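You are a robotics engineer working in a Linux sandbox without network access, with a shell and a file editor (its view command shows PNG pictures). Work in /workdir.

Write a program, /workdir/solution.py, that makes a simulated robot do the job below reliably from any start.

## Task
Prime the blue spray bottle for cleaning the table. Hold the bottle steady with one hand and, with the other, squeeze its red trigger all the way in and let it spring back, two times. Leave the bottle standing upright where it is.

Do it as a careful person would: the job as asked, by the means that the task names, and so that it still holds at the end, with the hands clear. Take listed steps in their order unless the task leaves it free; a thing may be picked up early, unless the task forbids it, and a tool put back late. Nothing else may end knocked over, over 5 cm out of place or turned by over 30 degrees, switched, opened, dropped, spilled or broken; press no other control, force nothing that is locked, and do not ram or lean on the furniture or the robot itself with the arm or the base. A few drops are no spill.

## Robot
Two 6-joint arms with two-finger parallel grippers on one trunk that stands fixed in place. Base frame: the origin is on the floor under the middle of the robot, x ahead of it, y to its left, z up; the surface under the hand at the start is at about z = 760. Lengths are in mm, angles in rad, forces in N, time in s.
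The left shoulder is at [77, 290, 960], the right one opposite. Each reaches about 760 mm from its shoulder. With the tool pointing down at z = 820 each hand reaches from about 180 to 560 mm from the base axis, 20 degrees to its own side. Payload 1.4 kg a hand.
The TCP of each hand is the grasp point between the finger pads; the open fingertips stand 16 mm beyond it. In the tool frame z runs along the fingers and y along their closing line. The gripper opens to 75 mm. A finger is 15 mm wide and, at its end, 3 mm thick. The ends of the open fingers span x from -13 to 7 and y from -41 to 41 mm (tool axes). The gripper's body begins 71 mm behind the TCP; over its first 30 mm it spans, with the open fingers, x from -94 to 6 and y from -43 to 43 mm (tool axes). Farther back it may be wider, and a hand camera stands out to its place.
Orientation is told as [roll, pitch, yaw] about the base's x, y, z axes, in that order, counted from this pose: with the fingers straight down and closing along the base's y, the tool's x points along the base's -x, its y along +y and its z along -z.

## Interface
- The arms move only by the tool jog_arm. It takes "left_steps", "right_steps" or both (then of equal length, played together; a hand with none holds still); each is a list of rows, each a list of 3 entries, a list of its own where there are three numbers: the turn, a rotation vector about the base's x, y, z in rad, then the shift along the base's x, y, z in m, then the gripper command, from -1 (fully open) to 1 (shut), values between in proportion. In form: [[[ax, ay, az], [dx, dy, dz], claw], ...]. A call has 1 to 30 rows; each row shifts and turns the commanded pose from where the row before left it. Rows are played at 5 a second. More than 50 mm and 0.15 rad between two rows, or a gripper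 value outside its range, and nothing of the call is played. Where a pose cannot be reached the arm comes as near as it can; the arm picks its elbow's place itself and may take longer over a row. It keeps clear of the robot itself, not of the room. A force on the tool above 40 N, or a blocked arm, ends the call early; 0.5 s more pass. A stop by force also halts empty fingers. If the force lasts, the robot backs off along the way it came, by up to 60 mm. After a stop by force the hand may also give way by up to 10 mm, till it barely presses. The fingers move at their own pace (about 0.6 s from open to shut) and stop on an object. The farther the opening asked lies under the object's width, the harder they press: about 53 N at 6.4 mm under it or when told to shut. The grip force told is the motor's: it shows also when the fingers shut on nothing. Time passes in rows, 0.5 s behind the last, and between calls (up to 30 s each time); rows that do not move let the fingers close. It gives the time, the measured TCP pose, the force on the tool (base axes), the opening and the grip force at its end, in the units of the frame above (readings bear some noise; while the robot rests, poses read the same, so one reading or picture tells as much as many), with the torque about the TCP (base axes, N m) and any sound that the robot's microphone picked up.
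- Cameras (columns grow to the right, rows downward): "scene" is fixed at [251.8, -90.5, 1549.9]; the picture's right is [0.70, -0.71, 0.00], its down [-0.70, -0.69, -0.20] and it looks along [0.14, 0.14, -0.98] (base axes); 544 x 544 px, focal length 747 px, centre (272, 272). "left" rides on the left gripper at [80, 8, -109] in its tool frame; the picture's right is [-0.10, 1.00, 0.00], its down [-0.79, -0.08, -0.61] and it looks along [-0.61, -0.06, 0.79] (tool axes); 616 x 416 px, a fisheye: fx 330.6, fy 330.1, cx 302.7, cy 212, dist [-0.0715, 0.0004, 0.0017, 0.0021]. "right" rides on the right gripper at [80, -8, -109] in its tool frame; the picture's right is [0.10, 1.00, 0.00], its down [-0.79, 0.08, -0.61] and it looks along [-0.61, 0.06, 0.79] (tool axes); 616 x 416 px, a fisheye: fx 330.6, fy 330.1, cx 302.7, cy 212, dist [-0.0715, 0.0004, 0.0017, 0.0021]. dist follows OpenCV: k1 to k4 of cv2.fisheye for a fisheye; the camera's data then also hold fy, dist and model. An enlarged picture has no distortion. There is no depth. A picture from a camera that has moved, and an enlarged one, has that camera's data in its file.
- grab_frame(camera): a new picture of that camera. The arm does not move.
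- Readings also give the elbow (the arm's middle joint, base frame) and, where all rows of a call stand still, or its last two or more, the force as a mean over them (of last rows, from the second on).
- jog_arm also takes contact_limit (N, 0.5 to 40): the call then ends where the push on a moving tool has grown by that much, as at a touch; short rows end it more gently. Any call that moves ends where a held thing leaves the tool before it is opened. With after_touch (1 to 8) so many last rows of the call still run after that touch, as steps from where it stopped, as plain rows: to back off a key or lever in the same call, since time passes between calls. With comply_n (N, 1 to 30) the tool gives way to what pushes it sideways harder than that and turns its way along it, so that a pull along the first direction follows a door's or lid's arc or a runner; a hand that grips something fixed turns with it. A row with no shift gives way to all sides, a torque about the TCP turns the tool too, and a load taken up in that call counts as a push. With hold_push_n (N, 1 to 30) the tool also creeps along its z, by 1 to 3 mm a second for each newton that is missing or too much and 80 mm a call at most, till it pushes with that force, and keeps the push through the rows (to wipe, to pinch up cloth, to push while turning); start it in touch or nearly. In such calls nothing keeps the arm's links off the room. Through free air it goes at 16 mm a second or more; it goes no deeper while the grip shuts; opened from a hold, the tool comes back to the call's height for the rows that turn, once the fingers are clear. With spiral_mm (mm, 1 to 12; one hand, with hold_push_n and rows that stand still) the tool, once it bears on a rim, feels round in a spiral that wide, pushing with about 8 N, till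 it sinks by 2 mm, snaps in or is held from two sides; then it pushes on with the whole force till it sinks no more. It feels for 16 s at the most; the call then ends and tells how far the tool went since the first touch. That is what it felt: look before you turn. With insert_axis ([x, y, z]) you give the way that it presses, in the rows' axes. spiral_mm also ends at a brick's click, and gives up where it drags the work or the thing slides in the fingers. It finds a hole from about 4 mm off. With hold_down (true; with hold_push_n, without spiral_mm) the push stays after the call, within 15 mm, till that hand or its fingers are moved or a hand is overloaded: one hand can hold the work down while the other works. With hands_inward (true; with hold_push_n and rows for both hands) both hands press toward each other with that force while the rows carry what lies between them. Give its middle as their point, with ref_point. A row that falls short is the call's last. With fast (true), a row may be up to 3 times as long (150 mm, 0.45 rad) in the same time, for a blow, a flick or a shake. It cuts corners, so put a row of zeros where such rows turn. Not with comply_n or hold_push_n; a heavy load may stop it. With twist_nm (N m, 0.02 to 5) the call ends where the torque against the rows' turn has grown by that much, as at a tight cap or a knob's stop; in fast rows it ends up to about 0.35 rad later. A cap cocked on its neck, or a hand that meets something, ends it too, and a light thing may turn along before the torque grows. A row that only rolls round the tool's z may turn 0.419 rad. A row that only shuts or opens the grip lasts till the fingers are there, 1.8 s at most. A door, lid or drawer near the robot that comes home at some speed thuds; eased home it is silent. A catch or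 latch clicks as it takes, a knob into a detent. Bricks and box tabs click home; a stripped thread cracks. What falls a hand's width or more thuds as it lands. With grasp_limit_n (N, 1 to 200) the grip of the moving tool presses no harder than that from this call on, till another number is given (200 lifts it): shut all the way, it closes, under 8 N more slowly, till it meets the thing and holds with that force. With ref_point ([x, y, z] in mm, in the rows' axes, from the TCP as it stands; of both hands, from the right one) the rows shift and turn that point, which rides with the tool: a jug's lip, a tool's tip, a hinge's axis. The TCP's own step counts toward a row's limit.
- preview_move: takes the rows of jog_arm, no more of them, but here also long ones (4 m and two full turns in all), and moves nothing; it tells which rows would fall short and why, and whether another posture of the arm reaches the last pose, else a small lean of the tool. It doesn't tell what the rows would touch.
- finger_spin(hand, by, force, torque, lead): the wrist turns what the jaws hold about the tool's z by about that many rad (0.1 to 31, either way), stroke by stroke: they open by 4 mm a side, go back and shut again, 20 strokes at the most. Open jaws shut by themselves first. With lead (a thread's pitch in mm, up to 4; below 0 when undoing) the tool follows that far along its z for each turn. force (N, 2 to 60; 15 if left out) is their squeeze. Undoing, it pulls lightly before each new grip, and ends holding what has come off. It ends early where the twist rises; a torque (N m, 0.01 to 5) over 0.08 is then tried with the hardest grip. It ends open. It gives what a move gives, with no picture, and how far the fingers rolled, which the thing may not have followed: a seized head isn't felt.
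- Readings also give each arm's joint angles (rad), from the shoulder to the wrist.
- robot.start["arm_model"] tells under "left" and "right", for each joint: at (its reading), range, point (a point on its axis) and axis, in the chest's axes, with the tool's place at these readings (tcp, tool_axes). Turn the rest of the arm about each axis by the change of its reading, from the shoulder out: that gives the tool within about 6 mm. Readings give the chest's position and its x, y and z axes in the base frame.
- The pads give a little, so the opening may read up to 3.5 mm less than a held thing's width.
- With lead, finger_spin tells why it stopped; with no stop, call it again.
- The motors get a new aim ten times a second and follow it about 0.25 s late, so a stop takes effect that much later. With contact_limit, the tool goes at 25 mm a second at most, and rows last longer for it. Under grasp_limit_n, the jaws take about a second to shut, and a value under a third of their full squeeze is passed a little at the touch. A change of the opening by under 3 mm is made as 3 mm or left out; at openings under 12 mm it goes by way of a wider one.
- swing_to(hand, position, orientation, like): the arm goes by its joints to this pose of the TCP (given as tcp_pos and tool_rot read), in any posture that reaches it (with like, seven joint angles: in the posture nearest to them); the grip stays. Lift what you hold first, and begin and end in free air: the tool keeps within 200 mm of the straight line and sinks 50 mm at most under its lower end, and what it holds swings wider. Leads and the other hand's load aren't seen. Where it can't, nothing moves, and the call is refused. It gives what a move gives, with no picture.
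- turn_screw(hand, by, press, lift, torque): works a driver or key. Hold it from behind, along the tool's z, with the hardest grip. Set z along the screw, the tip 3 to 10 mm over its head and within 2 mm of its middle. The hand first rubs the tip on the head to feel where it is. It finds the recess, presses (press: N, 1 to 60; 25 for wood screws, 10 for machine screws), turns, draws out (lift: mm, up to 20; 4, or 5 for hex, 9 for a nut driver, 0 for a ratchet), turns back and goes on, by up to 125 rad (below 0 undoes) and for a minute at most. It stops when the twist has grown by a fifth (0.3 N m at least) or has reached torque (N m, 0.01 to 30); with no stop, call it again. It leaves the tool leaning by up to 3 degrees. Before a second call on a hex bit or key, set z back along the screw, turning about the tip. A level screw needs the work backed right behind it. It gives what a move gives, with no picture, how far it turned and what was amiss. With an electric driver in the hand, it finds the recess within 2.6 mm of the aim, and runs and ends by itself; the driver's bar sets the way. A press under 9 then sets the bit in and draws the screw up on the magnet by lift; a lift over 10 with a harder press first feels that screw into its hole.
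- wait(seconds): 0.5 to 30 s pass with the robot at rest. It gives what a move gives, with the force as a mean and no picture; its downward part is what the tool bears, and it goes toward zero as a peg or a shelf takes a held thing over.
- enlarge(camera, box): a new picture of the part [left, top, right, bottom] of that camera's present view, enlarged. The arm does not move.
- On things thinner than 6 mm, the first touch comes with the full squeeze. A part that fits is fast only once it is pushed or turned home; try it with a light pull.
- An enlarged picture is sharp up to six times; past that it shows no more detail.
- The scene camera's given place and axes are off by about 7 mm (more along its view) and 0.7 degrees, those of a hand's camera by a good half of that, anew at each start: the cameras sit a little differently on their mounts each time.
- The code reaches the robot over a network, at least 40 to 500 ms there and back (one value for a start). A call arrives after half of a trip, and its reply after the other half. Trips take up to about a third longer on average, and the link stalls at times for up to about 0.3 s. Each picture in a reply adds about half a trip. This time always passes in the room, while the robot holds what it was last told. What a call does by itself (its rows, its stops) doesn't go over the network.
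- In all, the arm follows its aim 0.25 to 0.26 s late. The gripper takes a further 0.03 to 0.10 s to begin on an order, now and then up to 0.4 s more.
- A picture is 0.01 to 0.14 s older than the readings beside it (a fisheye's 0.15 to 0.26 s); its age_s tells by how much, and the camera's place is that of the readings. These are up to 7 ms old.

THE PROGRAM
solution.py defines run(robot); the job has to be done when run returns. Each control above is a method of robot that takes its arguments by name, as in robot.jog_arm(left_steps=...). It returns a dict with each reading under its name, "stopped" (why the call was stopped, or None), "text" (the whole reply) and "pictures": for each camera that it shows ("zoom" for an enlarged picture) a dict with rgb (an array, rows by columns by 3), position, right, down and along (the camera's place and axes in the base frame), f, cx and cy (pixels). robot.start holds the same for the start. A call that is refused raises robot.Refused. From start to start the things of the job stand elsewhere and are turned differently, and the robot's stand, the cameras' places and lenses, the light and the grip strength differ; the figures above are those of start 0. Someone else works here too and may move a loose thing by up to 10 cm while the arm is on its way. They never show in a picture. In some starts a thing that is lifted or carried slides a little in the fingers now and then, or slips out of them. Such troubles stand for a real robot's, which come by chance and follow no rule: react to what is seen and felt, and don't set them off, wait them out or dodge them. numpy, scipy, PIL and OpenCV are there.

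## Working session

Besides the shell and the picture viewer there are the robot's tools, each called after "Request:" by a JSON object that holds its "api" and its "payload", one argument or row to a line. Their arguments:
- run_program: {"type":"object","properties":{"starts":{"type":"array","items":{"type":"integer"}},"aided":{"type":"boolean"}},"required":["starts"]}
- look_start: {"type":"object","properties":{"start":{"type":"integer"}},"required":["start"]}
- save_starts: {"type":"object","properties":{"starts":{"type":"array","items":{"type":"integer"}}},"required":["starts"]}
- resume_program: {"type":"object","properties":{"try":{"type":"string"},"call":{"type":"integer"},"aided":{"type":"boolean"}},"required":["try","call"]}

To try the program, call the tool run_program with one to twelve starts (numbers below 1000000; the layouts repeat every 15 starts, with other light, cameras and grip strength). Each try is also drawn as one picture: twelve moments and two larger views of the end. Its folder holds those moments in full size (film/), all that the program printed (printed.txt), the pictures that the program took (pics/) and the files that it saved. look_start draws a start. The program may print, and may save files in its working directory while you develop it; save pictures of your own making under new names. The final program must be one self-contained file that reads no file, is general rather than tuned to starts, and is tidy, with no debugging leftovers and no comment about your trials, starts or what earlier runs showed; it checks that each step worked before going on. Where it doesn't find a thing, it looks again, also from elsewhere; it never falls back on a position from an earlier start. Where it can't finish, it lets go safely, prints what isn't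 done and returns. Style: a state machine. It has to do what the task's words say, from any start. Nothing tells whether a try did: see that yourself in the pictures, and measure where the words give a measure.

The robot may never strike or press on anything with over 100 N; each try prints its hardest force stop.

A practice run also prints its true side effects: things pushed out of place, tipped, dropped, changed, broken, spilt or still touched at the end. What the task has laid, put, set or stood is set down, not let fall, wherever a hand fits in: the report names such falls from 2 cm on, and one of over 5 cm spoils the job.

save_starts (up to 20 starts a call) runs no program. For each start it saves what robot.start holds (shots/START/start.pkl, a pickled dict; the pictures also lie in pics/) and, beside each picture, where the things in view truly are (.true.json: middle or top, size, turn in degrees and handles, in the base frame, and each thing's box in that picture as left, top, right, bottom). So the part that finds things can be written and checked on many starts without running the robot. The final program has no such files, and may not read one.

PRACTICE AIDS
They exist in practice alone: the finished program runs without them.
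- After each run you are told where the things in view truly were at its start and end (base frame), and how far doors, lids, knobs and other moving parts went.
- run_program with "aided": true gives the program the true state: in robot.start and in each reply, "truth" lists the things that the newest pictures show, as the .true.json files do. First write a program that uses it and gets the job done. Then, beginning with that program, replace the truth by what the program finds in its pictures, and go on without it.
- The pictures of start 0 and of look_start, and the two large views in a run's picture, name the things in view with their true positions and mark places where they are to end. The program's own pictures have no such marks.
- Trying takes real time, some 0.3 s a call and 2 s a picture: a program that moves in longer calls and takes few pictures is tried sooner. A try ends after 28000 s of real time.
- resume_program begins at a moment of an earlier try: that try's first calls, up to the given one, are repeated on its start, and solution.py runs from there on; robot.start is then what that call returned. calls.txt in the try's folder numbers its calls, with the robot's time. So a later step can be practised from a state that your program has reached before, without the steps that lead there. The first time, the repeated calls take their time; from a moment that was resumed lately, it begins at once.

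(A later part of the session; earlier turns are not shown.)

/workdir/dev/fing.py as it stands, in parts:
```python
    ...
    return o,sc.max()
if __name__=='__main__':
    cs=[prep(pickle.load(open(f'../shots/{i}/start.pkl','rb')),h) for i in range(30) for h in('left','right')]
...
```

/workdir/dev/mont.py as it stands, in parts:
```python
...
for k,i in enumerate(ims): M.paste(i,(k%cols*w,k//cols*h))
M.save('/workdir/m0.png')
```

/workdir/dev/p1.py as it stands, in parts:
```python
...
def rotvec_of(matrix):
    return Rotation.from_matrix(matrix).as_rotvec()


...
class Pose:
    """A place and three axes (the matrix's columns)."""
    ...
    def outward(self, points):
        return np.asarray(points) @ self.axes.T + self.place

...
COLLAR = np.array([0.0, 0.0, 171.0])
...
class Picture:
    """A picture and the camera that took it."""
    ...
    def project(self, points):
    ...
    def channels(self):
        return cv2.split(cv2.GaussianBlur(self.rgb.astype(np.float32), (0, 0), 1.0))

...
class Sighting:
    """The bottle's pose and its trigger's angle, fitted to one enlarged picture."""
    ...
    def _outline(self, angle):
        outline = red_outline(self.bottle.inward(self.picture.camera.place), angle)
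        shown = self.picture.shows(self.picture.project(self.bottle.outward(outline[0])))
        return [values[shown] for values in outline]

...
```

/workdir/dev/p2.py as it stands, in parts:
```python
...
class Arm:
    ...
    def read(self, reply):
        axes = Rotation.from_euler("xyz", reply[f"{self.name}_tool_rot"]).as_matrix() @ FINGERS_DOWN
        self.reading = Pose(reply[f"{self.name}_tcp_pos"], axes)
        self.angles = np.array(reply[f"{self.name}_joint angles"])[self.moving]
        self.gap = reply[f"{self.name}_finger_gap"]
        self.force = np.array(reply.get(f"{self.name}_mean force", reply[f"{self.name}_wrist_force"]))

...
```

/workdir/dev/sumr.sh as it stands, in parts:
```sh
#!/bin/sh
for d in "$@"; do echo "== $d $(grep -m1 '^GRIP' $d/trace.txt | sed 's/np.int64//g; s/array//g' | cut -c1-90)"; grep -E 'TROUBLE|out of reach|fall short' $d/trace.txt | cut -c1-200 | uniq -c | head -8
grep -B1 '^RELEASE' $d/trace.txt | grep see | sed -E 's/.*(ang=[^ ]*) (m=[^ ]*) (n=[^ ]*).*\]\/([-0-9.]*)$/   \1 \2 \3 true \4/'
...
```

```bash
cd /workdir; cut -c1-230 runs/013_start55/trace.txt | sed 's/np.int64//g; s/array//g' | head -130
```

```text
CALIBRATE t=0 [] None [([0., 0., 0.]), ([0., 0., 0.])]
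LOCATE t=0 [] None [([0., 0., 0.]), ([0., 0., 0.])]
   #2 see scene d=[ 1.5  1.7 -8.1] rot=[-0.2 -0.1  4.9] ang=0.0 m=0.94 n=134/41 bottle=[347.0, -50.0, 848.0]/90.0/0 rigger=[347.0, -90.0, 951.0]/-0.0
STAGE t=0 [] None [([0., 0., 0.]), ([0., 0., 0.])]
    preview_move every row is in reach
    preview_move every row is in reach
   #5 t=7.6 left at [246.8  66.9 950.3] err [ 0.  -0.8 -0.7] [-0.   0.2  0.1] F [ 2.6 -3.1  1.8] gap 75.1
   #5 t=7.6 right at [ 345.5 -226.4 1002.4] err [ 0.1 -1.8  0. ] [ 0.   0.5 -0.3] F [3.6 0.3 2.4] gap 75.1
   #6 see scene d=[-0.7 -0.2  2.2] rot=[-0.1  0.1 -0.2] ang=0.0 m=0.93 n=134/41 bottle=[347.0, -50.0, 848.0]/90.0/0 rigger=[347.0, -90.0, 951.0]/-0.0
   #7 t=11.0 left at [271.8  16.6 909.9] err [ 1.1 -0.1  3.4] [-0.3 -0.5  0.2] F [0.1 0.1 3.1] gap 75.1
   #7 t=11.0 right at [ 339.5 -200.4  930.4] err [-0.6  1.2  2. ] [-0.1 -0.5 -0. ] F [-0.8  1.5  1.3] gap 75.1
   #8 see scene d=[ 0.3  0.2 -0.4] rot=[ 0.2 -0.   0.1] ang=0.0 m=0.93 n=134/40 bottle=[347.0, -50.0, 848.0]/90.0/0 rigger=[347.0, -90.0, 951.0]/-0.0
APPROACH t=11.0 [(45), (160)] None [([0., 0., 0.]), ([0., 0., 0.])]
   #9 see left d=[ 4.4 -3.  26.2] rot=[-5.5  4.5 -2.1] ang=0.0 m=0.66 n=140/51 
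   #10 t=14.8 left at [304.7 -18.6 905.3] err [-1.8  0.7 -3. ] [ 1.  -0.1  0. ] F [-1.5  0.4  2.3] gap 75.1
   #11 t=16.1 left at [306.7 -18.4 906.8] err [ 0.2  0.9 -1.5] [-0.1  0.4  0.1] F [-2.4  1.2  1.8] gap 75.1
   #12 see left d=[-13.7  11.3  -0.2] rot=[-1.  -2.   0.8] ang=0.0 m=0.93 n=106/38 
    jog_arm [('stopped', None), ('left hand out of reach, approached as far as the arm can', 'row 2 (row 2: joint 4 at its end (1 is at the shoulder); short by 5.0 mm and 0.017 rad)')]
   #13 t=17.7 left at [297.7 -14.2 910.2] err [ 4.  -5.   3.6] [-0.5  0.9 -0.6] F [1.6 1.5 5.4] gap 75.1
TROUBLE State.APPROACH a pose was out of reach
WITHDRAW t=17.7 [(45), (160)] None [([ 6.6, -2.6,  0.9]), ([0., 0., 0.])]
   #14 t=20.0 left at [269.2  19.5 904.4] err [-2.6  2.9 -5.5] [ 0.4  0.4 -0. ] F [ 0.8  0.3 -3.9] gap 75.1
LOCATE t=20.0 [(45), (160)] None [([ 6.6, -2.6,  0.9]), ([0., 0., 0.])]
   #15 see scene d=[ 0.   0.1 -0.2] rot=[ 0.1 -0.   0.1] ang=0.0 m=0.95 n=133/39 bottle=[347.0, -50.0, 848.0]/90.0/0 rigger=[347.0, -90.0, 951.0]/-0.0
STAGE t=20.0 [(45), (160)] None [([ 6.6, -2.6,  0.9]), ([0., 0., 0.])]
    preview_move every row is in reach
    preview_move every row is in reach
   #18 t=24.0 left at [281.6  21.2 916. ] err [ 3.9 -3.4  9.5] [-0.9 -1.   0.3] F [-0.6 -1.2  2.7] gap 75.1
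   #18 t=24.0 right at [ 339.8 -200.9  927.6] err [ 0.2  0.2 -2.3] [ 0.1  0.6 -0.1] F [-1.1 -0.1  1.2] gap 75.1
   #19 see scene d=[-0.1  0.   0. ] rot=[0. 0. 0.] ang=0.0 m=0.95 n=133/39 bottle=[347.0, -50.0, 848.0]/90.0/0 rigger=[347.0, -90.0, 951.0]/-0.0
   #20 t=26.0 left at [284.6  28.6 904.9] err [-0.  -0.2 -3.4] [ 0.6  0.6 -0. ] F [ 0.1 -1.5  1.6] gap 75.1
   #20 t=26.0 right at [ 341.3 -201.6  929.6] err [ 1.7 -0.  -0. ] [-0.1 -0.3  0.2] F [ 2.  -0.1 -1.3] gap 75.1
   #21 see scene d=[-0.  0. -0.] rot=[0. 0. 0.] ang=0.0 m=0.95 n=133/39 bottle=[347.0, -50.0, 848.0]/90.0/0 rigger=[347.0, -90.0, 951.0]/-0.0
APPROACH t=26.0 [(35), (160)] None [([0., 0., 0.]), ([0., 0., 0.])]
   #22 see left d=[-0.7  0.6 31.1] rot=[-4.6  8.  -0.5] ang=0.0 m=0.62 n=96/23 
   #23 t=29.4 left at [301.3  -8.4 915.3] err [-2.   2.8 -1.8] [ 0.3 -0.2 -0.2] F [-1.5  2.9  2.4] gap 75.1
   #24 t=30.7 left at [301.8 -11.5 916.7] err [-1.5 -0.3 -0.4] [-0.2 -0.1  0.1] F [-0.4  2.5  0.8] gap 75.1
   #25 see left d=[-7.9  9.3 -6.5] rot=[-1.  -4.9 -1. ] ang=0.0 m=0.88 n=98/34 
    jog_arm [('stopped', None), ('left hand out of reach, approached as far as the arm can', 'row 2 (row 2: joint 4 at its end (1 is at the shoulder); short by 8.0 mm and 0.035 rad)')]
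   #26 t=32.4 left at [301.7  -9.3 914.7] err [ 3.  -7.3  7.4] [0.2 2.3 0.3] F [-0.5  0.4  5.4] gap 75.1
TROUBLE State.APPROACH a pose was out of reach
WITHDRAW t=32.4 [(35), (160)] None [([ 5.8, -3. ,  1.2]), ([0., 0., 0.])]
   #27 t=34.5 left at [285.4  28.1 904. ] err [ 0.8 -0.5 -0.9] [-0.1  0.1 -0.1] F [ 1.5 -3.9 -3.4] gap 75.1
LOCATE t=34.5 [(35), (160)] None [([ 5.8, -3. ,  1.2]), ([0., 0., 0.])]
   #28 see scene d=[ 0.   0.  -0.1] rot=[0. 0. 0.] ang=0.0 m=0.95 n=133/39 bottle=[347.0, -50.0, 848.0]/90.0/0 rigger=[347.0, -90.0, 951.0]/-0.0
STAGE t=34.5 [(35), (160)] None [([ 5.8, -3. ,  1.2]), ([0., 0., 0.])]
    preview_move every row is in reach
    preview_move every row is in reach
   #31 t=38.4 left at [275.8  24.2 903.1] err [-1.3  2.3 -3.3] [ 0.4 -0.1 -0.1] F [ 1.4  0.3 -3.5] gap 75.1
   #31 t=38.4 right at [ 340.8 -201.9  930.3] err [ 0.4 -0.2  0.8] [-0.  -0.3 -0.1] F [ 1.4  0.3 -0.8] gap 75.1
   #32 see scene d=[ 0.1  0.  -0.2] rot=[-0.  0. -0.] ang=0.0 m=0.95 n=133/39 bottle=[347.0, -50.0, 848.0]/90.0/0 rigger=[347.0, -90.0, 951.0]/-0.0
   #33 t=40.4 left at [269.8  16.9 907.7] err [-0.5  0.  -0.6] [ 0.3  0.  -0. ] F [ 1.3  1.1 -2.8] gap 75.1
   #33 t=40.4 right at [ 340.9 -201.8  930.6] err [ 1.1 -0.3  1.1] [ 0.1 -0.1 -0.1] F [ 1.7 -0.8 -0.2] gap 75.1
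   #34 see scene d=[ 0.  -0.   0.2] rot=[-0.  -0.  -0.1] ang=0.0 m=0.92 n=133/39 bottle=[347.0, -50.0, 848.0]/90.0/0 rigger=[347.0, -90.0, 951.0]/-0.0
APPROACH t=40.4 [(45), (160)] None [([0., 0., 0.]), ([0., 0., 0.])]
   #35 see left d=[ 6.  -3.5 25. ] rot=[-5.6  4.5 -2.1] ang=0.0 m=0.65 n=141/49 
   #36 t=44.4 left at [310.8 -21.9 914.1] err [ 3.1 -2.2  5.1] [-0.4 -0.4  0.5] F [-0.7 -1.5  3. ] gap 75.1
   #37 t=45.7 left at [307.5 -18.5 907.8] err [-0.2  1.2 -1.2] [ 0.   0.2 -0.4] F [-0.3 -0.5  4. ] gap 75.1
   #38 see left d=[-15.4  11.6  -0.6] rot=[-1.  -2.1  0.8] ang=0.0 m=0.92 n=104/36 
   #39 t=47.8 left at [293.  -11.6 906.5] err [-0.2 -2.4 -0.2] [0.2 0.9 0.1] F [ 2.  -0.6  0.9] gap 75.1
   #40 see left d=[-1.8 -1.7 -0.2] rot=[-0.2  0.1 -0.3] ang=0.0 m=0.93 n=113/43 
   #41 t=50.1 left at [308.8 -27.1 899.1] err [-0.4  1.4  1.6] [-0.8 -0.8  0.2] F [-2.4  1.5  3. ] gap 75.1
   #42 see left d=[3.3 0.6 0.9] rot=[ 0.2 -0.1  0.1] ang=0.0 m=0.87 n=105/35 
   #43 t=52.5 left at [334.2 -49.4 895.2] err [ 0.6 -0.2 -0.2] [0.1 0.2 0.1] F [-2.4  1.9  2.8] gap 75.1
GRIP t=52.5 [(45), (160)] None [([ 6.6, -2.4,  1.2]), ([0., 0., 0.])]
   #45 see scene d=[0.2 0.1 0.7] rot=[ 0.  -0.1 -0.5] ang=0.0 m=0.87 n=134/41 bottle=[347.0, -50.0, 848.0]/90.0/0 rigger=[347.0, -90.0, 951.0]/-0.0
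AIM t=54.9 [(45), (160)] None [([ 6.6, -2.4,  1.2]), ([0., 0., 0.])]
   #46 see right d=[6.8 8.9 1.8] rot=[-0.1  3.1  0.4] ang=0.0 m=1.00 n=144/51 
   #47 t=58.2 right at [ 349.1 -158.7  932.4] err [ 0.8 -0.7  1. ] [ 0.1 -0.1  0.5] F [-0.3 -2.2  2.5] gap 75.1
   #48 see right d=[ 2.1 -0.4 -4.5] rot=[-0.7  0.  -0.1] ang=0.0 m=0.99 n=150/52 
   #49 t=60.1 right at [ 348.8 -158.2  925.9] err [-1.4  0.  -2.3] [-0.1  0.3 -0.1] F [-0.3 -0.8  0.2] gap 75.1
   #50 t=61.5 right at [ 349.7 -158.1  927.8] err [-0.5  0.1 -0.4] [ 0.1  0.1 -0. ] F [-0.9 -0.9  0.7] gap 75.1
   #51 see right d=[ 0.1 -0.3 -0.2] rot=[0.1 0.  0. ] ang=0.0 m=1.00 n=146/50 
   #53 t=66.0 right at [ 353.1 -134.4  930.6] err [ 2.4 -0.9  2.8] [ 0.3 -0.9  0. ] F [-0.  -1.6  2.9] gap 0.0
   #54 t=67.3 right at [ 350.2 -133.4  925.1] err [-0.5  0.1 -2.7] [-0.3  0.6 -0.3] F [ 2.  -0.3 -3.6] gap 0.0
   #55 t=68.7 right at [ 352.6 -133.8  930.7] err [ 1.9 -0.3  2.9] [ 0.2 -0.8 -0.4] F [0.7 0.3 1.3] gap 0.0
   #56 t=70.0 right at [ 349.1 -134.   924.9] err [-1.6 -0.5 -2.9] [-0.3  0.4 -0. ] F [-0.3  0.3 -0.4] gap 0.0
   #57 t=71.3 right at [ 350.7 -133.6  927.3] err [-0.  -0.1 -0.5] [-0.1  0.3 -0. ] F [-1.   0.7 -1.4] gap 0.0
   #58 see right d=[ 0.6  0.7 -1.2] rot=[-0.1  0.4  0.3] ang=0.0 m=1.00 n=75/29 
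   #59 t=73.6 right at [ 350.7 -122.2  927.2] err [-1.3  0.6  0.3] [ 0.1 -0.3  0.4] F [-1.2 -1.6  0. ] gap 0.0
PRESS t=73.6 [(45), (160)] 4 [([ 6.6, -2.4,  1.2]), ([ 0.9, -3.6, -1.3])]
   #60 TIP [ 55.6  -0.8 172. ] HOLD [-0.6 -0.7 -1.   0.2  0.1 -0.4] F [-2.1 -3.5 -0. ] [-2.   2.5  5.5] 58.5
   #61 TIP [ 50.7  -0.8 170.1] HOLD [-1.3 -1.2 -0.8  0.1  0.1 -0.4] F [ 0.2 -5.   3.1] [-2.   3.2  5.7] 58.5
   #62 TIP [ 46.3  -1.  168.5] HOLD [-1.1 -1.3 -0.8  0.  -0.  -0.6] F [-1.9 -6.   2.8] [-2.4  4.7  5.8] 58.5
   #63 TIP [ 41.2  -1.3 167.3] HOLD [-1.1 -1.5 -0.7  0.1 -0.3 -0.7] F [-0.2 -7.   1.9] [-1.   5.1  6.1] 58.5
   #64 TIP [ 35.6  -3.1 167.2] HOLD [-1.3 -2.  -0.6  0.1 -0.4 -0.7] F [-1.6 -9.6  2.5] [-1.9  8.7  4.6] 58.1
   #65 see scene d=[ 3.6  2.8 -5.5] rot=[-0.2  0.2 -1.8] ang=20.0 m=0.70 n=132/18 bottle=[349.0, -49.0, 848.0]/87.0/0 rigger=[347.0, -78.0, 950.0]/19.9
   #66 TIP [ 34.4  -3.1 167.2] HOLD [-1.2 -2.  -0.3  0.1 -0.5 -0.6] F [-0.4 -8.6 -2.6] [-0.9  9.2  4. ] 58.1
   #67 see scene d=[ 3.6  3.4 -5.1] rot=[-0.5  0.1 -2.1] ang=20.7 m=0.73 n=128/18 bottle=[349.0, -48.0, 848.0]/87.0/1 rigger=[348.0, -77.0, 950.0]/20.5
   #68 TIP [ 32.1  -4.8 168. ] HOLD [-1.1 -2.1 -0.2  0.1 -0.6 -0.6] F [-1.7 -9.9  2. ] [-1.1 10.1  5.9] 57.7
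   #69 see scene d=[ 3.9  5.  -7.1] rot=[-1.  -0.1 -3.5] ang=21.6 m=0.72 n=127/16 bottle=[349.0, -48.0, 849.0]/85.0/1 rigger=[346.0, -76.0, 951.0]/21.1
   #70 see left d=[ 4.  -4.5 11. ] rot=[ 1.3  1.  -0.7] ang=-4.0 m=0.47 n=78/9 
   #71 see right d=[-1.3  5.2 -0.5] rot=[-0.3 -1.3  0.5] ang=19.0 m=0.81 n=54/2 
   #72 TIP [ 31.2  -6.  168.1] HOLD [-1.  -2.3  0.   0.2 -0.7 -0.5] F [ -0.2 -10.3  -2.1] [-1.7 11.8  3.5] 57.7
   #73 see scene d=[ 3.5  5.3 -7. ] rot=[-1.2 -0.  -4.7] ang=22.1 m=0.71 n=125/16 bottle=[348.0, -48.0, 849.0]/84.0/1 rigger=[345.0, -75.0, 951.0]/22.0
   #74 see left d=[ 3.9 -4.5 12.1] rot=[-1.1 -0.  -1.2] ang=0.5 m=0.46 n=82/7 
   #75 see right d=[-1.9  5.6 -0.6] rot=[-0.2 -1.3  0.7] ang=19.1 m=0.79 n=56/2 
RELEASE t=92.5 [(45), (160)] 4 [([ 6.6, -2.4,  1.2]), ([ 0.9, -3.6, -1.3])]
   #76 TIP [ 57.9   0.5 171.3] HOLD [ 3.3  1.7 -0.2  0.2 -0.7  0.7] F [-0.3  2.2 -3. ] [0.6 0.3 0.1] 57.7
   #77 t=101.4 left at [334.5 -49.8 895.3] err [ 0.2 -0.1 -0.1] [ 0.4 -0.3  0.1] F [ 2.8 -1.1  0.4] gap 57.4
   #77 t=101.4 right at [ 352.9 -134.1  929.7] err [ 1.1 -1.3  2.8] [ 0.2 -0.9 -0. ] F [ 3.1  2.  -2.9] gap 0.0
   #78 see scene d=[ 3.3  5.5 -6.2] rot=[-0.3  0.7 -5. ] ang=-0.6 m=0.88 n=136/43 bottle=[348.0, -46.0, 848.0]/84.0/1 rigger=[345.0, -85.0, 951.0]/-0.0
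AIM t=101.4 [(45), (160)] 4 [([ 6.6, -2.4,  1.2]), ([ 0.9, -3.6, -1.3])]
   #79 t=103.9 right at [ 350.9 -133.4  926.1] err [-0.9 -0.6 -0.8] [-0.2  0.2 -0. ] F [ 2.1 -0.9 -1. ] gap 0.0
   #80 see right d=[0.  5.4 0.1] rot=[-0.   0.1 -5.1] ang=0.0 m=1.00 n=77/32 
   #81 t=105.8 right at [ 344.3 -128.3  927.2] err [ 0.3 -1.2  0.1] [ 0.  -0.2  0.1] F [ 1.8 -1.4  0.2] gap 0.0
   #82 see right d=[ 0.7  0.8 -1.3] rot=[-0.9  1.9 -0.1] ang=0.0 m=0.86 n=77/22 
   #83 t=108.2 right at [ 342.5 -117.1  924. ] err [-2.3 -0.8 -3.3] [-0.3  0.7  0.2] F [-0.3 -0.9 -3.7] gap 0.0
   #84 t=109.7 right at [ 346.4 -116.8  927.2] err [ 1.6 -0.5 -0.1] [-0.1 -0.1 -0.2] F [-0.1  0.2 -4.4] gap 0.0
PRESS t=109.7 [(45), (160)] 4 [([ 6.6, -2.4,  1.2]), ([ 1.9, -5.7,  3.9])]
   #85 TIP [ 55.7   0.8 175.3] HOLD [-1.4  0.4 -1.   0.5 -0.  -0.3] F [-0.6 -4.1  2.9] [1.2 0.  1. ] 57.4
   #86 TIP [ 50.7   1.5 173.2] HOLD [-1.5  0.3 -0.8  0.2  0.  -0.4] F [-0.4 -5.7  4.1] [0.7 3.2 3.9] 57.4
   #87 TIP [ 45.7   1.2 171.9] HOLD [-1.7  0.4 -0.6  0.2 -0.1 -0.5] F [-2.4 -6.3  3.5] [-0.6  3.4  4.1] 57.4
   #88 TIP [ 40.8   1.  170.8] HOLD [-2.1  0.2 -0.2  0.2 -0.1 -0.6] F [-0.4 -7.5  3.3] [-0.2  5.6  1.8] 57.4
   #89 TIP [ 36.9   0.8 170.4] HOLD [-2.9 -0.3  0.   0.2 -0.2 -0.7] F [  1.2 -10.2  -1.8] [-1.2 10.2  2.9] 57.4
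   #90 see scene d=[ 1.8  6.8 -6.6] rot=[-0.7  0.3 -5.2] ang=20.8 m=0.71 n=132/23 bottle=[346.0, -45.0, 848.0]/84.0/1 rigger=[344.0, -74.0, 950.0]/20.8
   #91 TIP [ 35.6   0.4 171.1] HOLD [-2.8 -0.4  0.4  0.1 -0.2 -0.5] F [ -1.  -10.9   3.3] [-1.2 11.6  3.5] 57.4
   #92 see scene d=[ 0.8  6.9 -2. ] rot=[-1.6 -0.7 -6. ] ang=22.6 m=0.74 n=122/18 bottle=[347.0, -45.0, 849.0]/84.0/1 rigger=[343.0, -73.0, 951.0]/21.5
   #93 TIP [ 34.8  -0.  171.2] HOLD [-2.7 -0.5  0.5  0.  -0.2 -0.5] F [  0.1 -12.3   0.8] [-2.5 12.9  5.8] 57.7
   #94 see scene d=[ 1.   7.3 -3.3] rot=[-1.7 -0.4 -6.4] ang=22.5 m=0.76 n=122/20 bottle=[347.0, -45.0, 849.0]/83.0/2 rigger=[343.0, -72.0, 951.0]/22.0
RELEASE t=122.7 [(45), (160)] 4 [([ 6.6, -2.4,  1.2]), ([ 1.9, -5.7,  3.9])]
   #95 TIP [ 57.9   1.6 173.9] HOLD [-0.7  1.3  0.8 -0.3  0.1  0.2] F [ 0.3  2.1 -3.8] [ 1.7 -0.3  0.2] 57.4
   #96 t=128.5 left at [332.7 -49.1 895.5] err [-1.6  0.6  0.1] [ 0.1 -0.3 -0.1] F [-0.7  3.1  2. ] gap 57.4
   #96 t=128.5 right at [ 344.7 -127.8  925.8] err [ 0.  -1.5 -1.5] [-0.3  0.2 -0.3] F [ 1.4  1.8 -3.3] gap 0.0
   #97 see scene d=[ 1.4  7.3 -6.8] rot=[-1.1  0.3 -6.3] ang=-0.9 m=0.85 n=136/44 bottle=[346.0, -46.0, 849.0]/83.0/1 rigger=[341.0, -83.0, 953.0]/-0.0
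WITHDRAW t=128.5 [(45), (160)] 4 [([ 6.6, -2.4,  1.2]), ([ 1.9, -5.7,  3.9])]
   #98 t=132.7 right at [ 336.4 -201.7  926.7] err [-1.6 -0.8 -2.2] [-0.1  0.5  0.1] F [ 0.6  1.9 -2.4] gap 0.0
   #101 t=141.1 left at [265.8  17.6 902.2] err [-4.   0.7 -5.5] [-0.1  1.4 -0. ] F [ 1.3  0.3 -3.5] gap 75.1
RISE t=141.1 [(45), (160)] 4 [([ 6.6, -2.4,  1.2]), ([ 1.9, -5.7,  3.9])]
   #102 t=145.2 left at [ 292.2  209.9 1070.7] err [ 2.2 -0.1 -0.3] [ 0.1 -0.1 -0. ] F [-0.8 -0.8 -3.1] gap 75.1
```

```bash
cd /workdir; for s in 48 59; do sed -n '/^APPROACH/,/^GRIP/p' runs/013_start$s/trace.txt | grep see | cut -c1-200; sed -n '/^PRESS/,/^WITHDRAW/p' runs/013_start$s/trace.txt | grep -E 'see|RELEASE|TIP' | cut -c1-200 | sed 's/np.int64//g; s/array//g; s/bottle=//'; done; ls runs/013_start55/pics | head -20
```

```text
   #9 see left d=[ 9.6 -4.6  3.5] rot=[ 0.6 -1.4 -2.3] ang=0.0 m=0.94 n=166/77 
   #13 see left d=[-0.7  0.   1.1] rot=[-0.  -0.2  0.1] ang=0.0 m=0.94 n=162/73 
   #16 see left d=[-0.4 -1.4  0.4] rot=[ 0.3  0.1 -0.3] ang=0.0 m=0.91 n=156/71 
   #30 TIP [ 57.5   0.1 173.2] HOLD [-1.  -1.4 -0.6  0.1  0.1 -0.3] F [-1.  -3.7  1.2] [-1.9  2.   4.3] 58.5
   #31 TIP [ 52.7   0.5 172. ] HOLD [-0.9 -1.5 -0.4  0.1  0.1 -0.2] F [-1.2 -5.5  1.9] [-1.5  3.5  2. ] 58.5
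   #32 TIP [ 47.6   0.4 170.9] HOLD [-0.9 -1.6 -0.4 -0.   0.  -0.3] F [-2.7 -6.2  2.9] [-2.4  5.4  4.7] 58.7
   #33 TIP [ 42.3   0.1 169.7] HOLD [-1.1 -2.  -0.3 -0.  -0.  -0.4] F [-1.9 -6.9  0.7] [-2.   6.3  2. ] 58.7
   #34 TIP [ 37.2  -0.2 169.8] HOLD [-1.2 -2.5  0.  -0.   0.1 -0.5] F [ -1.5 -10.6   1.7] [-2.9  7.8  0.7] 58.7
   #35 see scene d=[ 1.8  1.5 -1.2] rot=[-0.   0.   0.3] ang=19.2 m=0.85 n=126/16 [433.0, 0.0, 848.0]/90.0/0 rigger=[433.0, -31.0, 950.0]/19.0
   #36 see left d=[ 0.1 -2.4  1.3] rot=[-1.9  1.1  2.7] ang=15.7 m=0.58 n=86/8 
   #37 see right d=[-0.1  3.3  1.6] rot=[0.5 0.3 0.4] ang=18.8 m=1.00 n=55/12 
   #38 TIP [ 35.5  -0.3 169.8] HOLD [-1.2 -2.7  0.2  0.   0.1 -0.5] F [ -1.1 -10.4   1.9] [-3.3  8.6  2.2] 58.7
   #39 see scene d=[ 1.8  1.5 -0.7] rot=[-0.1 -0.2  0.6] ang=21.8 m=0.87 n=124/16 [433.0, 0.0, 848.0]/90.0/0 rigger=[433.0, -29.0, 950.0]/21.1
   #40 see left d=[ 0.3 -2.7  1.6] rot=[-0.2  0.9 -1.3] ang=10.2 m=0.52 n=82/0 
   #41 see right d=[-0.3  4.   2.2] rot=[0.3 0.  0.2] ang=20.2 m=1.00 n=57/11 
   #42 TIP [ 34.5  -0.5 169.9] HOLD [-1.2 -2.9  0.2  0.1  0.1 -0.6] F [  0.3 -11.2   0.4] [-4.   9.7  4.5] 58.7
   #43 see scene d=[ 1.9  1.6 -1.4] rot=[-0.1 -0.1  0.3] ang=22.1 m=0.85 n=125/16 [433.0, 0.0, 848.0]/90.0/0 rigger=[433.0, -29.0, 950.0]/21.7
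   #44 see left d=[ 4.1 -4.5  7.1] rot=[-1.   1.3  0.3] ang=4.6 m=0.45 n=87/0 
   #45 see right d=[-0.7  4.3  2.5] rot=[ 0.4 -0.4  0.1] ang=20.4 m=1.00 n=56/11 
RELEASE t=65.9 [(65), (160)] 4 [([-0.8,  1.7,  2.3]), ([-2.3, -4.3, -1.6])]
   #46 TIP [ 56.    2.  176.2] HOLD [ 2.3  2.5 -0.1  0.1 -0.   0.7] F [ 2.9  1.6 -3.7] [-0.1  0.1  2. ] 58.5
   #48 see scene d=[2.4 2.3 0.7] rot=[-0.1 -0.1  0.5] ang=0.1 m=0.96 n=130/38 [434.0, 2.0, 848.0]/90.0/0 rigger=[434.0, -39.0, 951.0]/-0.0
   #50 see right d=[2.7 2.  0.7] rot=[-0.   0.   0.5] ang=0.0 m=1.00 n=86/35 
   #53 see right d=[-0.3  0.3 -0.5] rot=[-0.1  0.1 -0. ] ang=0.0 m=0.99 n=86/33 
   #56 TIP [ 56.8   0.7 174.2] HOLD [ 0.1  0.  -0.5  0.1 -0.   0.1] F [ 0.4 -3.2  0.9] [3.  0.1 1.6] 58.5
   #57 TIP [ 52.2   0.3 172.5] HOLD [-0.1 -0.7 -0.4  0.1 -0.   0.1] F [-0.8 -5.4  1.1] [2.5 3.9 0.9] 58.7
   #58 TIP [ 47.2  -0.5 171.2] HOLD [-0.9 -1.4 -0.2  0.3 -0.2 -0.2] F [-2.5 -6.   1.8] [1.3 6.  2.1] 58.7
   #59 TIP [ 42.   -1.1 170.3] HOLD [-1.2 -2.1  0.1  0.5 -0.2 -0.3] F [-3.7 -8.5  2.1] [0.7 6.2 4.4] 58.7
   #60 TIP [ 36.9  -1.3 170.2] HOLD [-1.4 -2.5  0.3  0.3 -0.2 -0.3] F [ -3.8 -11.4   1.3] [1.1 8.9 1.1] 58.9
   #61 see scene d=[ 2.   2.5 -1. ] rot=[ 0.1 -0.3  0.7] ang=21.7 m=0.84 n=124/15 [433.0, 2.0, 848.0]/90.0/0 rigger=[433.0, -28.0, 950.0]/21.2
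   #62 see left d=[ 1.7 -3.1  4.3] rot=[-1.3  0.8  1.6] ang=17.7 m=0.61 n=85/10 
   #63 see right d=[-2.3  2.4  2. ] rot=[ 0.6 -0.3 -0.1] ang=18.9 m=1.00 n=59/13 
   #64 TIP [ 35.3  -1.4 170.5] HOLD [-1.3 -2.3  0.4  0.4 -0.  -0.3] F [ -2.2 -12.3   0.3] [ 0.5 10.1 -0.1] 58.9
   #65 see scene d=[ 2.3  3.2 -1.4] rot=[-0.1 -0.2  0.7] ang=22.4 m=0.88 n=124/16 [433.0, 2.0, 848.0]/90.0/0 rigger=[433.0, -27.0, 950.0]/22.0
   #66 see left d=[ 1.7 -2.5  4.1] rot=[-1.7  0.9  1.6] ang=18.9 m=0.57 n=88/9 
   #67 see right d=[-2.6  3.3  2.1] rot=[ 0.3 -0.3 -0.1] ang=19.1 m=0.98 n=58/12 
   #68 TIP [ 34.5  -1.4 170.8] HOLD [-1.3 -2.2  0.4  0.4 -0.  -0.3] F [ -2.1 -14.    1.5] [-0.9 12.8  2.5] 58.9
   #69 see scene d=[ 2.5  3.8 -1.6] rot=[-0.2 -0.2  0.7] ang=22.3 m=0.87 n=125/16 [433.0, 2.0, 848.0]/90.0/0 rigger=[433.0, -27.0, 950.0]/22.0
   #70 see left d=[ 1.2 -2.1  3.5] rot=[-1.9  1.1  1.4] ang=19.4 m=0.58 n=86/8 
   #71 see right d=[-2.8  4.5  2.4] rot=[ 0.2 -0.3  0. ] ang=19.2 m=0.98 n=57/11 
RELEASE t=106.6 [(65), (160)] 4 [([-0.8,  1.7,  2.3]), ([-2.2, -4.5, -2. ])]
   #72 TIP [ 56.9   2.5 174.4] HOLD [ 0.8  2.1 -0.1  0.4 -0.   1. ] F [ 0.5  0.4 -1.4] [0.1 0.6 0. ] 58.7
   #74 see scene d=[ 0.1 -0.5 -0.1] rot=[-0.3  0.  -0.8] ang=0.0 m=0.98 n=129/40 [431.0, -2.0, 848.0]/89.0/0 rigger=[430.0, -41.0, 951.0]/-0.0
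   #9 see left d=[15.  -3.5 13.7] rot=[ 0.1 -1.3 -0.3] ang=0.0 m=0.84 n=154/75 
   #13 see left d=[-3.4  1.2  0.7] rot=[-0.3 -0.1  1.2] ang=0.0 m=0.96 n=137/64 
   #15 see left d=[-0.2  0.5  0.8] rot=[-0.3 -0.1  0.3] ang=0.0 m=0.91 n=117/46 
   #29 TIP [ 56.8   0.3 173.3] HOLD [ 0.   0.2 -0.6  0.1  0.2  0.2] F [-3.  -4.7  2.3] [-0.4  1.7  5.6] 57.5
   #30 TIP [ 51.4  -0.2 171. ] HOLD [-0.5 -0.5 -0.6 -0.   0.1  0. ] F [-2.7 -6.6  2.7] [-0.6  4.9  4.5] 57.7
   #31 TIP [ 46.8  -0.5 170.2] HOLD [-0.4 -0.6 -0.5  0.1  0.1  0. ] F [-2.9 -8.   2.5] [-1.6  4.8  2.9] 57.7
   #32 TIP [ 41.5  -0.8 169. ] HOLD [-0.6 -1.1  0.  -0.  -0.  -0.2] F [-2.8 -9.   3.2] [-0.1  6.3  4.8] 57.7
   #33 TIP [ 36.5  -1.3 169.4] HOLD [-0.5 -1.3  0.3  0.1 -0.1 -0.2] F [ -2.1 -12.2   2.2] [-1.  10.9  1.8] 57.7
   #34 see scene d=[ 1.4  1.9 -0.2] rot=[-0.6 -0.3 -0.1] ang=22.8 m=0.76 n=118/14 [364.0, 51.0, 848.0]/90.0/0 rigger=[364.0, 22.0, 950.0]/21.6
   #35 see left d=[ 0.6 -2.3  3.2] rot=[-0.5 -0.3 -1.2] ang=19.9 m=0.73 n=85/18 
   #36 see right d=[-2.3  2.2  0.2] rot=[-0.2 -2.6 -0.3] ang=16.8 m=0.89 n=54/4 
   #37 TIP [ 35.8  -1.5 169.7] HOLD [-0.5 -1.3  0.4  0.2 -0.1 -0.3] F [ -0.6 -12.2  -0.5] [-1.2 12.2  1.6] 57.7
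   #38 see scene d=[1.3 2.2 0.6] rot=[-0.9 -0.4 -0.2] ang=23.5 m=0.75 n=116/13 [364.0, 51.0, 848.0]/89.0/1 rigger=[364.0, 23.0, 950.0]/22.0
   #39 see left d=[ 0.4 -1.9  3.4] rot=[-0.7 -0.4 -1.3] ang=20.4 m=0.76 n=84/18 
   #40 see right d=[-2.7  2.3  0.5] rot=[ 0.  -2.7  0.8] ang=18.9 m=0.93 n=55/7 
RELEASE t=49.3 [(50), (160)] 4 [([ 0.8,  1.8, -1.1]), ([ 0.9, -5.1, -2. ])]
   #41 TIP [ 55.5   2.1 174.5] HOLD [ 3.4  3.3  0.1  0.2 -0.3  1.3] F [ 2.7  2.  -2.4] [-0.5 -0.   0.4] 57.5
   #43 see scene d=[ 1.5  2.1 -0.1] rot=[-0.8  0.2 -0.8] ang=0.0 m=0.87 n=128/42 [364.0, 51.0, 848.0]/89.0/1 rigger=[364.0, 12.0, 952.0]/-0.0
   #45 see right d=[0.7 2.2 1. ] rot=[-0.6  0.5 -0.5] ang=0.0 m=0.81 n=77/20 
   #48 TIP [ 57.5  -0.1 172.8] HOLD [-0.6 -0.4 -0.5  0.4 -0.1 -0.4] F [-3.2 -5.5  2.6] [1.6 1.8 0.1] 57.5
   #49 TIP [ 51.5  -0.8 170. ] HOLD [-1.  -0.8 -0.3  0.6  0.  -0.6] F [-3.2 -6.3  2.1] [0.6 3.2 0.3] 57.7
   #50 TIP [ 46.3  -1.1 168.9] HOLD [-1.  -0.8 -0.6  0.6  0.1 -0.6] F [-3.9 -7.8  2.6] [0.5 5.5 1.5] 57.7
   #51 TIP [ 41.7  -0.7 168.3] HOLD [-0.7 -0.8 -0.3  0.4  0.1 -0.4] F [ -3.4 -10.3   2.9] [-0.1  7.5  1.3] 57.7
   #52 TIP [ 36.8  -0.5 168.8] HOLD [-0.6 -0.5  0.3  0.1  0.2 -0.3] F [ -4.  -12.9   2.2] [0.2 8.8 3.8] 57.7
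   #53 see scene d=[1.1 3.3 1.2] rot=[-1.4  0.4 -1.3] ang=22.2 m=0.75 n=119/15 [364.0, 52.0, 849.0]/89.0/1 rigger=[364.0, 24.0, 951.0]/22.0
   #54 see left d=[ 1.5 -1.   4.1] rot=[-1.  -0.5 -1.2] ang=19.7 m=0.77 n=84/20 
   #55 see right d=[-2.7  2.1 -0.8] rot=[-0.2 -2.4  0.3] ang=17.3 m=0.93 n=54/7 
   #56 TIP [ 36.1  -1.  169.3] HOLD [-0.7 -0.6  0.5  0.1  0.2 -0.3] F [ -2.8 -13.5   2.9] [-0.5 11.8 -0.3] 57.7
   #57 see scene d=[1.1 3.7 1.8] rot=[-1.5  0.3 -1.6] ang=22.2 m=0.74 n=119/15 [364.0, 52.0, 849.0]/89.0/1 rigger=[364.0, 25.0, 951.0]/22.0
   #58 see left d=[ 1.3 -1.   4.6] rot=[-1.3 -0.4 -1.7] ang=20.2 m=0.80 n=85/19 
   #59 see right d=[-2.9  2.3 -0.9] rot=[-0.2 -2.8 -0. ] ang=17.4 m=0.89 n=56/6 
RELEASE t=75.2 [(50), (160)] 4 [([ 0.8,  1.8, -1.1]), ([ 1.5, -5.5, -1.5])]
   #60 TIP [ 57.1   3.1 173.9] HOLD [1.  1.7 0.7 0.  0.3 0.5] F [ 2.4  1.6 -2.8] [0.1 2.5 0.2] 57.5
   #62 see scene d=[0. 1. 0.] rot=[-0.5 -0.1 -1.6] ang=0.1 m=0.86 n=128/42 [363.0, 50.0, 848.0]/89.0/0 rigger=[362.0, 11.0, 951.0]/-0.0
000_left.json
000_left.png
000_right.json
000_right.png
000_scene.json
000_scene.png
001_scene.json
001_scene.png
002_zoom.json
002_zoom.png
007_zoom.json
007_zoom.png
009_zoom.json
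009_zoom.png
010_zoom.json
010_zoom.png
014_zoom.json
014_zoom.png
018_zoom.json
018_zoom.png
```

```bash
cd /workdir; ls runs/013_start55/pics/*zoom.png | head -30 | tr '\n' ' '; grep -n enlarge runs/013_start55/calls.txt | head -12; ls dev; cat dev/t1.py
```

```text
runs/013_start55/pics/002_zoom.png runs/013_start55/pics/007_zoom.png runs/013_start55/pics/009_zoom.png runs/013_start55/pics/010_zoom.png runs/013_start55/pics/014_zoom.png runs/013_start55/pics/018_zoom.png runs/013_start55/pics/022_zoom.png runs/013_start55/pics/025_zoom.png runs/013_start55/pics/026_zoom.png runs/013_start55/pics/029_zoom.png runs/013_start55/pics/033_zoom.png runs/013_start55/pics/038_zoom.png runs/013_start55/pics/040_zoom.png runs/013_start55/pics/041_zoom.png runs/013_start55/pics/045_zoom.png runs/013_start55/pics/047_zoom.png runs/013_start55/pics/050_zoom.png runs/013_start55/pics/053_zoom.png runs/013_start55/pics/055_zoom.png runs/013_start55/pics/057_zoom.png runs/013_start55/pics/061_zoom.png runs/013_start55/pics/070_zoom.png runs/013_start55/pics/078_zoom.png runs/013_start55/pics/081_zoom.png runs/013_start55/pics/083_zoom.png runs/013_start55/pics/084_zoom.png runs/013_start55/pics/085_zoom.png runs/013_start55/pics/088_zoom.png runs/013_start55/pics/089_zoom.png runs/013_start55/pics/090_zoom.png 2:2 2.0 s enlarge
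6:6 7.8 s enlarge
8:8 11.2 s enlarge
9:9 11.8 s enlarge
12:12 16.3 s enlarge
15:15 20.2 s enlarge
19:19 24.2 s enlarge
21:21 26.2 s enlarge
22:22 26.7 s enlarge
25:25 30.9 s enlarge
28:28 34.7 s enlarge
32:32 38.6 s enlarge
ba.py
base.py
body.py
body2.py
body3.py
body4.py
bodyD.pkl
clr.py
dbg.py
exp1.py
exp2.py
exp3.py
exp4.py
fing.py
geom.py
kin.py
lag.py
left_D.npy
mk.sh
mont.py
opt.py
p1.py
p2.py
p3.py
p4.py
plan.py
plan2.py
r2.py
r3.py
reach.py
rect.py
redt.py
right_D.npy
shape.json
slack.py
stiff.py
sumr.sh
t1.py
tab.py
tab2.py
vis.py
exec(open('p1.py').read())
import pickle,json,time
np.set_printoptions(precision=1,suppress=True,linewidth=200)
E=[]
for i in range(30):
    s=pickle.load(open(f'../shots/{i}/start.pkl','rb'));t=json.load(open(f'../shots/{i}/pics/000_scene.true.json'))['things'][0]['centre']
    t0=time.time();p=search_table(Picture(s['pictures']['scene']));t1=time.time()
    m=[find_mount_shift(Picture(s['pictures'][h]),Pose(s[h+'_tcp_pos'],Rotation.from_euler('xyz',s[h+'_tool_rot']).as_matrix()@FINGERS_DOWN),75) for h in HANDS]
    print(i,None if p is None else (p.place[:2]-t[:2],round(np.degrees(rotvec_of(p.axes)[2]))),'%.1f %.1f'%(t1-t0,time.time()-t1),*[f'{a} {b:.2f}' for a,b in m])
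for d in('006_start2','006_start4','006_start10'):
    L=pickle.load(open(f'../runs/{d}/log.pkl','rb'));b=L[0]['truth'][0]['centre']
    for i,r in enumerate(L):
        if 'zoom' in r['pictures']:
            t0=time.time();S=Sighting(Picture(r['pictures']['zoom']),Pose([b[0],b[1],760],turn([0,0,-np.pi/2])),50,np.array([.06]*3),i%2==1)
            print(d,i,S.bottle.outward(COLLAR)-S.guess.outward(COLLAR),np.degrees(rotvec_of(S.bottle.axes@S.guess.axes.T)),'%.1f %.2f'%(np.degrees(S.angle),S.match),S.length,S.trigger_length,'%.1f'%(time.time()-t0))
```

```bash
cd /workdir/dev; cat > rp.py <<'EOF'
exec(open('/workdir/dev/p1.py').read())
import pickle,sys
np.set_printoptions(precision=1,suppress=True,linewidth=200)
def sights(d):
    s,L=pickle.load(open(f'/workdir/runs/{d}/log.pkl','rb'));n=0
    for k,(name,a,r) in enumerate(L):
        if name!='sight': n+=1; continue
        _,kw,rep=L[k-1];p=Picture(rep['pictures']['zoom']);p.camera=Pose(a[0],a[1]);p.hidden=np.unpackbits(a[5])[:p.hidden.size].reshape(p.hidden.shape)
        yield n,kw['camera'],p,Pose(a[2],a[3]),a[4],rep
def draw(S,t=''):
    im=S.picture.rgb[...,::-1].copy();im[S.picture.hidden>0]//=2
    cs,_=cv2.findContours(S.red,cv2.RETR_LIST,cv2.CHAIN_APPROX_NONE);cv2.drawContours(im,cs,-1,(0,255,255),1)
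    for u in S.picture.project(S.bottle.outward(S._outline(S.angle)[0])): cv2.circle(im,tuple(int(x) for x in u),2,(0,255,0),-1)
    cv2.putText(im,f'{t} m={S.match:.2f} a={np.degrees(S.angle):.0f}',(5,20),0,.7,(255,255,255),2);return cv2.resize(im,(500,500))
def show(items,cols=3):
    ims=[]
    for d,ns in items:
        for n,c,p,g,a,_ in sights(d):
            if n in ns:
                S=Sighting(p,g,*a);ims.append(draw(S,f'{d[-2:]}#{n}{c}'));print(d,n,c,S.bottle.outward(COLLAR)-g.outward(COLLAR),np.degrees(rotvec_of(S.bottle.axes@g.axes.T)),'%.2f'%S.match)
    while len(ims)%cols: ims.append(0*ims[0])
    cv2.imwrite('/workdir/m0.png',np.vstack([np.hstack(ims[i:i+cols]) for i in range(0,len(ims),cols)]))
if __name__=='__main__': show([(a.split(':')[0],eval('['+a.split(':')[1]+']')) for a in sys.argv[1:]])
EOF
python3 rp.py 013_start55:9,22,12,69,70 013_start48:40
```

```text
013_start55 9 left [ 4.4 -3.  26.2] [-5.5  4.5 -2.1] 0.66
013_start55 12 left [-13.7  11.3  -0.2] [-1.  -2.   0.8] 0.93
013_start55 22 left [-0.7  0.6 31.1] [-4.6  8.  -0.5] 0.62
013_start55 69 scene [ 3.9  5.  -7.1] [-1.  -0.1 -3.5] 0.72
013_start55 70 left [ 4.  -4.5 11. ] [ 1.3  1.  -0.7] 0.47
013_start48 40 left [ 0.3 -2.7  1.6] [-0.2  0.9 -1.3] 0.52
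```

View /workdir/m0.png

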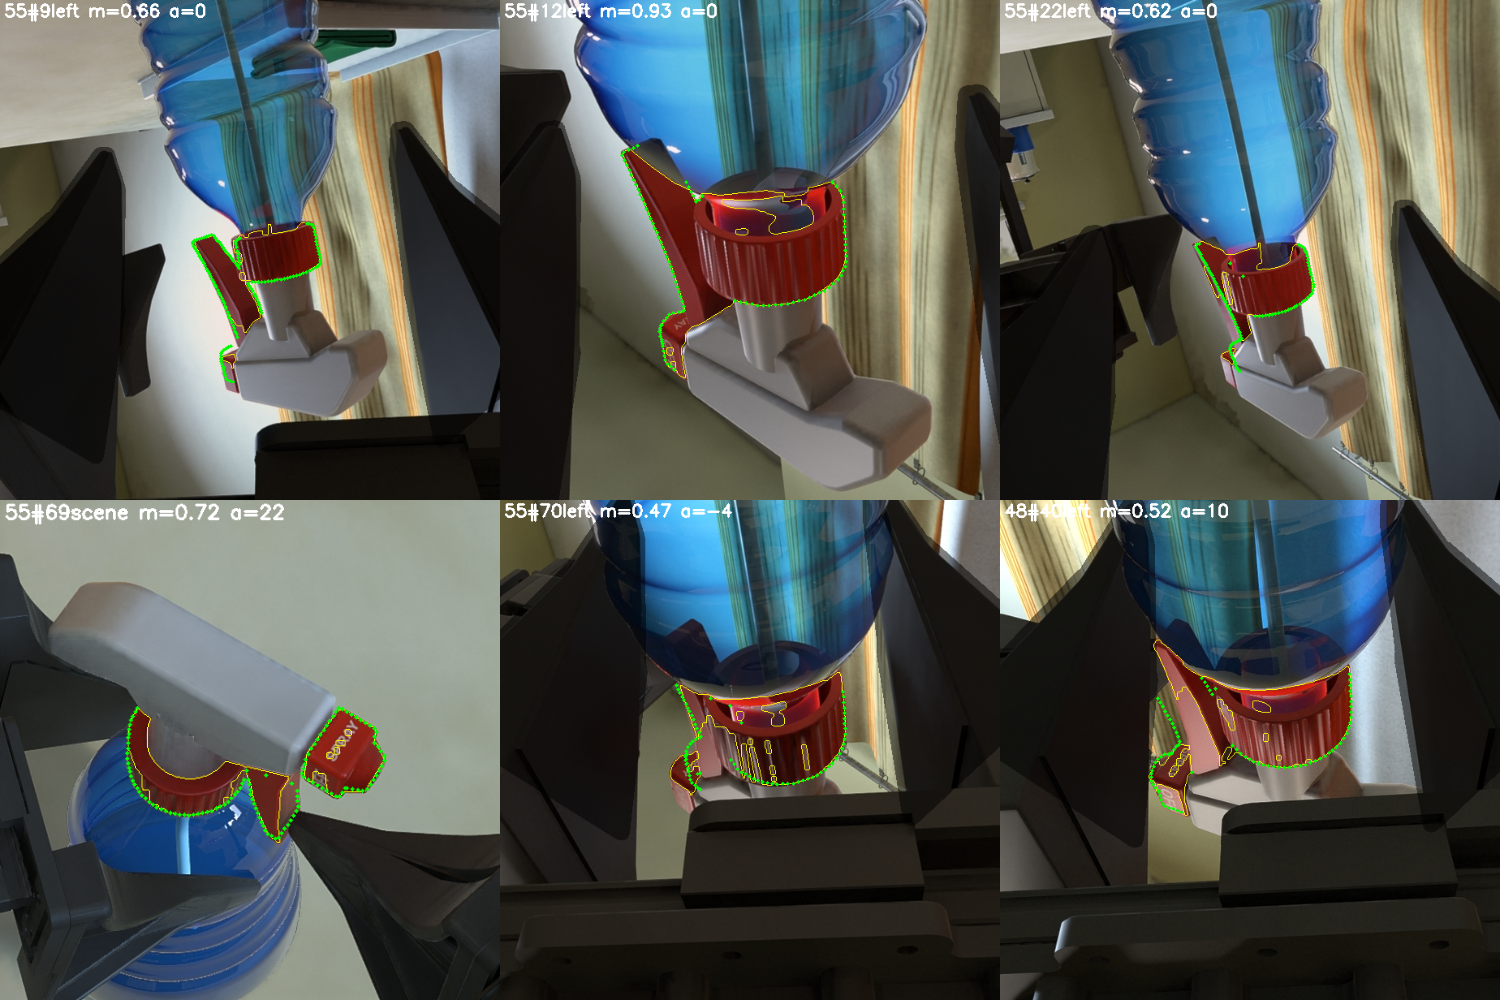

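```bash
cd /workdir/dev; nproc; cat > ev.py <<'EOF'
import os;os.environ['OMP_NUM_THREADS']='1';os.environ['OPENBLAS_NUM_THREADS']='1'
from rp import *
import rp,glob
from multiprocessing import Pool
cv2.setNumThreads(1)
def mk(th):
    def red(self):
        r, g, b = self.channels()
        mask = ((r - g - np.abs(g - b)) / (r + 20) > th).astype(np.uint8)
        mask = cv2.morphologyEx(mask, cv2.MORPH_CLOSE, np.ones((5, 5), np.uint8))
        return cv2.morphologyEx(mask, cv2.MORPH_OPEN, np.ones((3, 3), np.uint8))
    return red
TH=(0.32,0.25,0.19,0.14)
def job(d):
    o=[]
    for n,c,p,g,a,rep in sights(d):
        row=[]
        for th in TH:
            Picture.red=mk(th);S=Sighting(p,g,*a)
            row.append([S.match,*(S.bottle.outward(COLLAR)-g.outward(COLLAR)),*np.degrees(rotvec_of(S.bottle.axes@g.axes.T)),np.degrees(S.angle),S.trigger_length])
        o.append((d,n,c,a[2],np.array(row)))
    return o
if __name__=='__main__':
    ds=[os.path.basename(x) for x in sorted(glob.glob('../runs/01[13]_*'))]
    R=sum(Pool(4).map(job,ds),[]);pickle.dump(R,open('ev.pkl','wb'))
    np.set_printoptions(precision=2)
    for c in('scene','left','right'):
      for pr in(False,True):
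        M=np.array([r[4][:,0] for r in R if r[2]==c and r[3]==pr])
        print(c,pr,len(M),'mean',M.mean(0),'min',M.min(0),'p10',np.percentile(M,10,axis=0),'best',M.max(1).mean().round(2),M.max(1).min().round(2))
EOF
time python3 ev.py
```

```text
2
scene False 89 mean [0.94 0.95 0.95 0.94] min [0.67 0.71 0.71 0.71] p10 [0.87 0.9  0.91 0.88] best 0.96 0.71
scene True 122 mean [0.88 0.93 0.94 0.93] min [0.63 0.78 0.83 0.79] p10 [0.74 0.84 0.87 0.86] best 0.96 0.86
left False 54 mean [0.91 0.94 0.95 0.96] min [0.62 0.6  0.71 0.79] p10 [0.86 0.9  0.92 0.92] best 0.96 0.79
left True 14 mean [0.64 0.83 0.92 0.94] min [0.45 0.67 0.65 0.9 ] p10 [0.47 0.76 0.89 0.92] best 0.95 0.91
right False 74 mean [0.9  0.95 0.96 0.91] min [0.71 0.78 0.75 0.58] p10 [0.79 0.84 0.88 0.73] best 0.98 0.81
right True 14 mean [0.92 0.94 0.99 0.96] min [0.79 0.81 0.96 0.87] p10 [0.81 0.86 0.96 0.89] best 1.0 1.0
real	5m38.383s
user	10m33.270s
sys	0m19.267s
```

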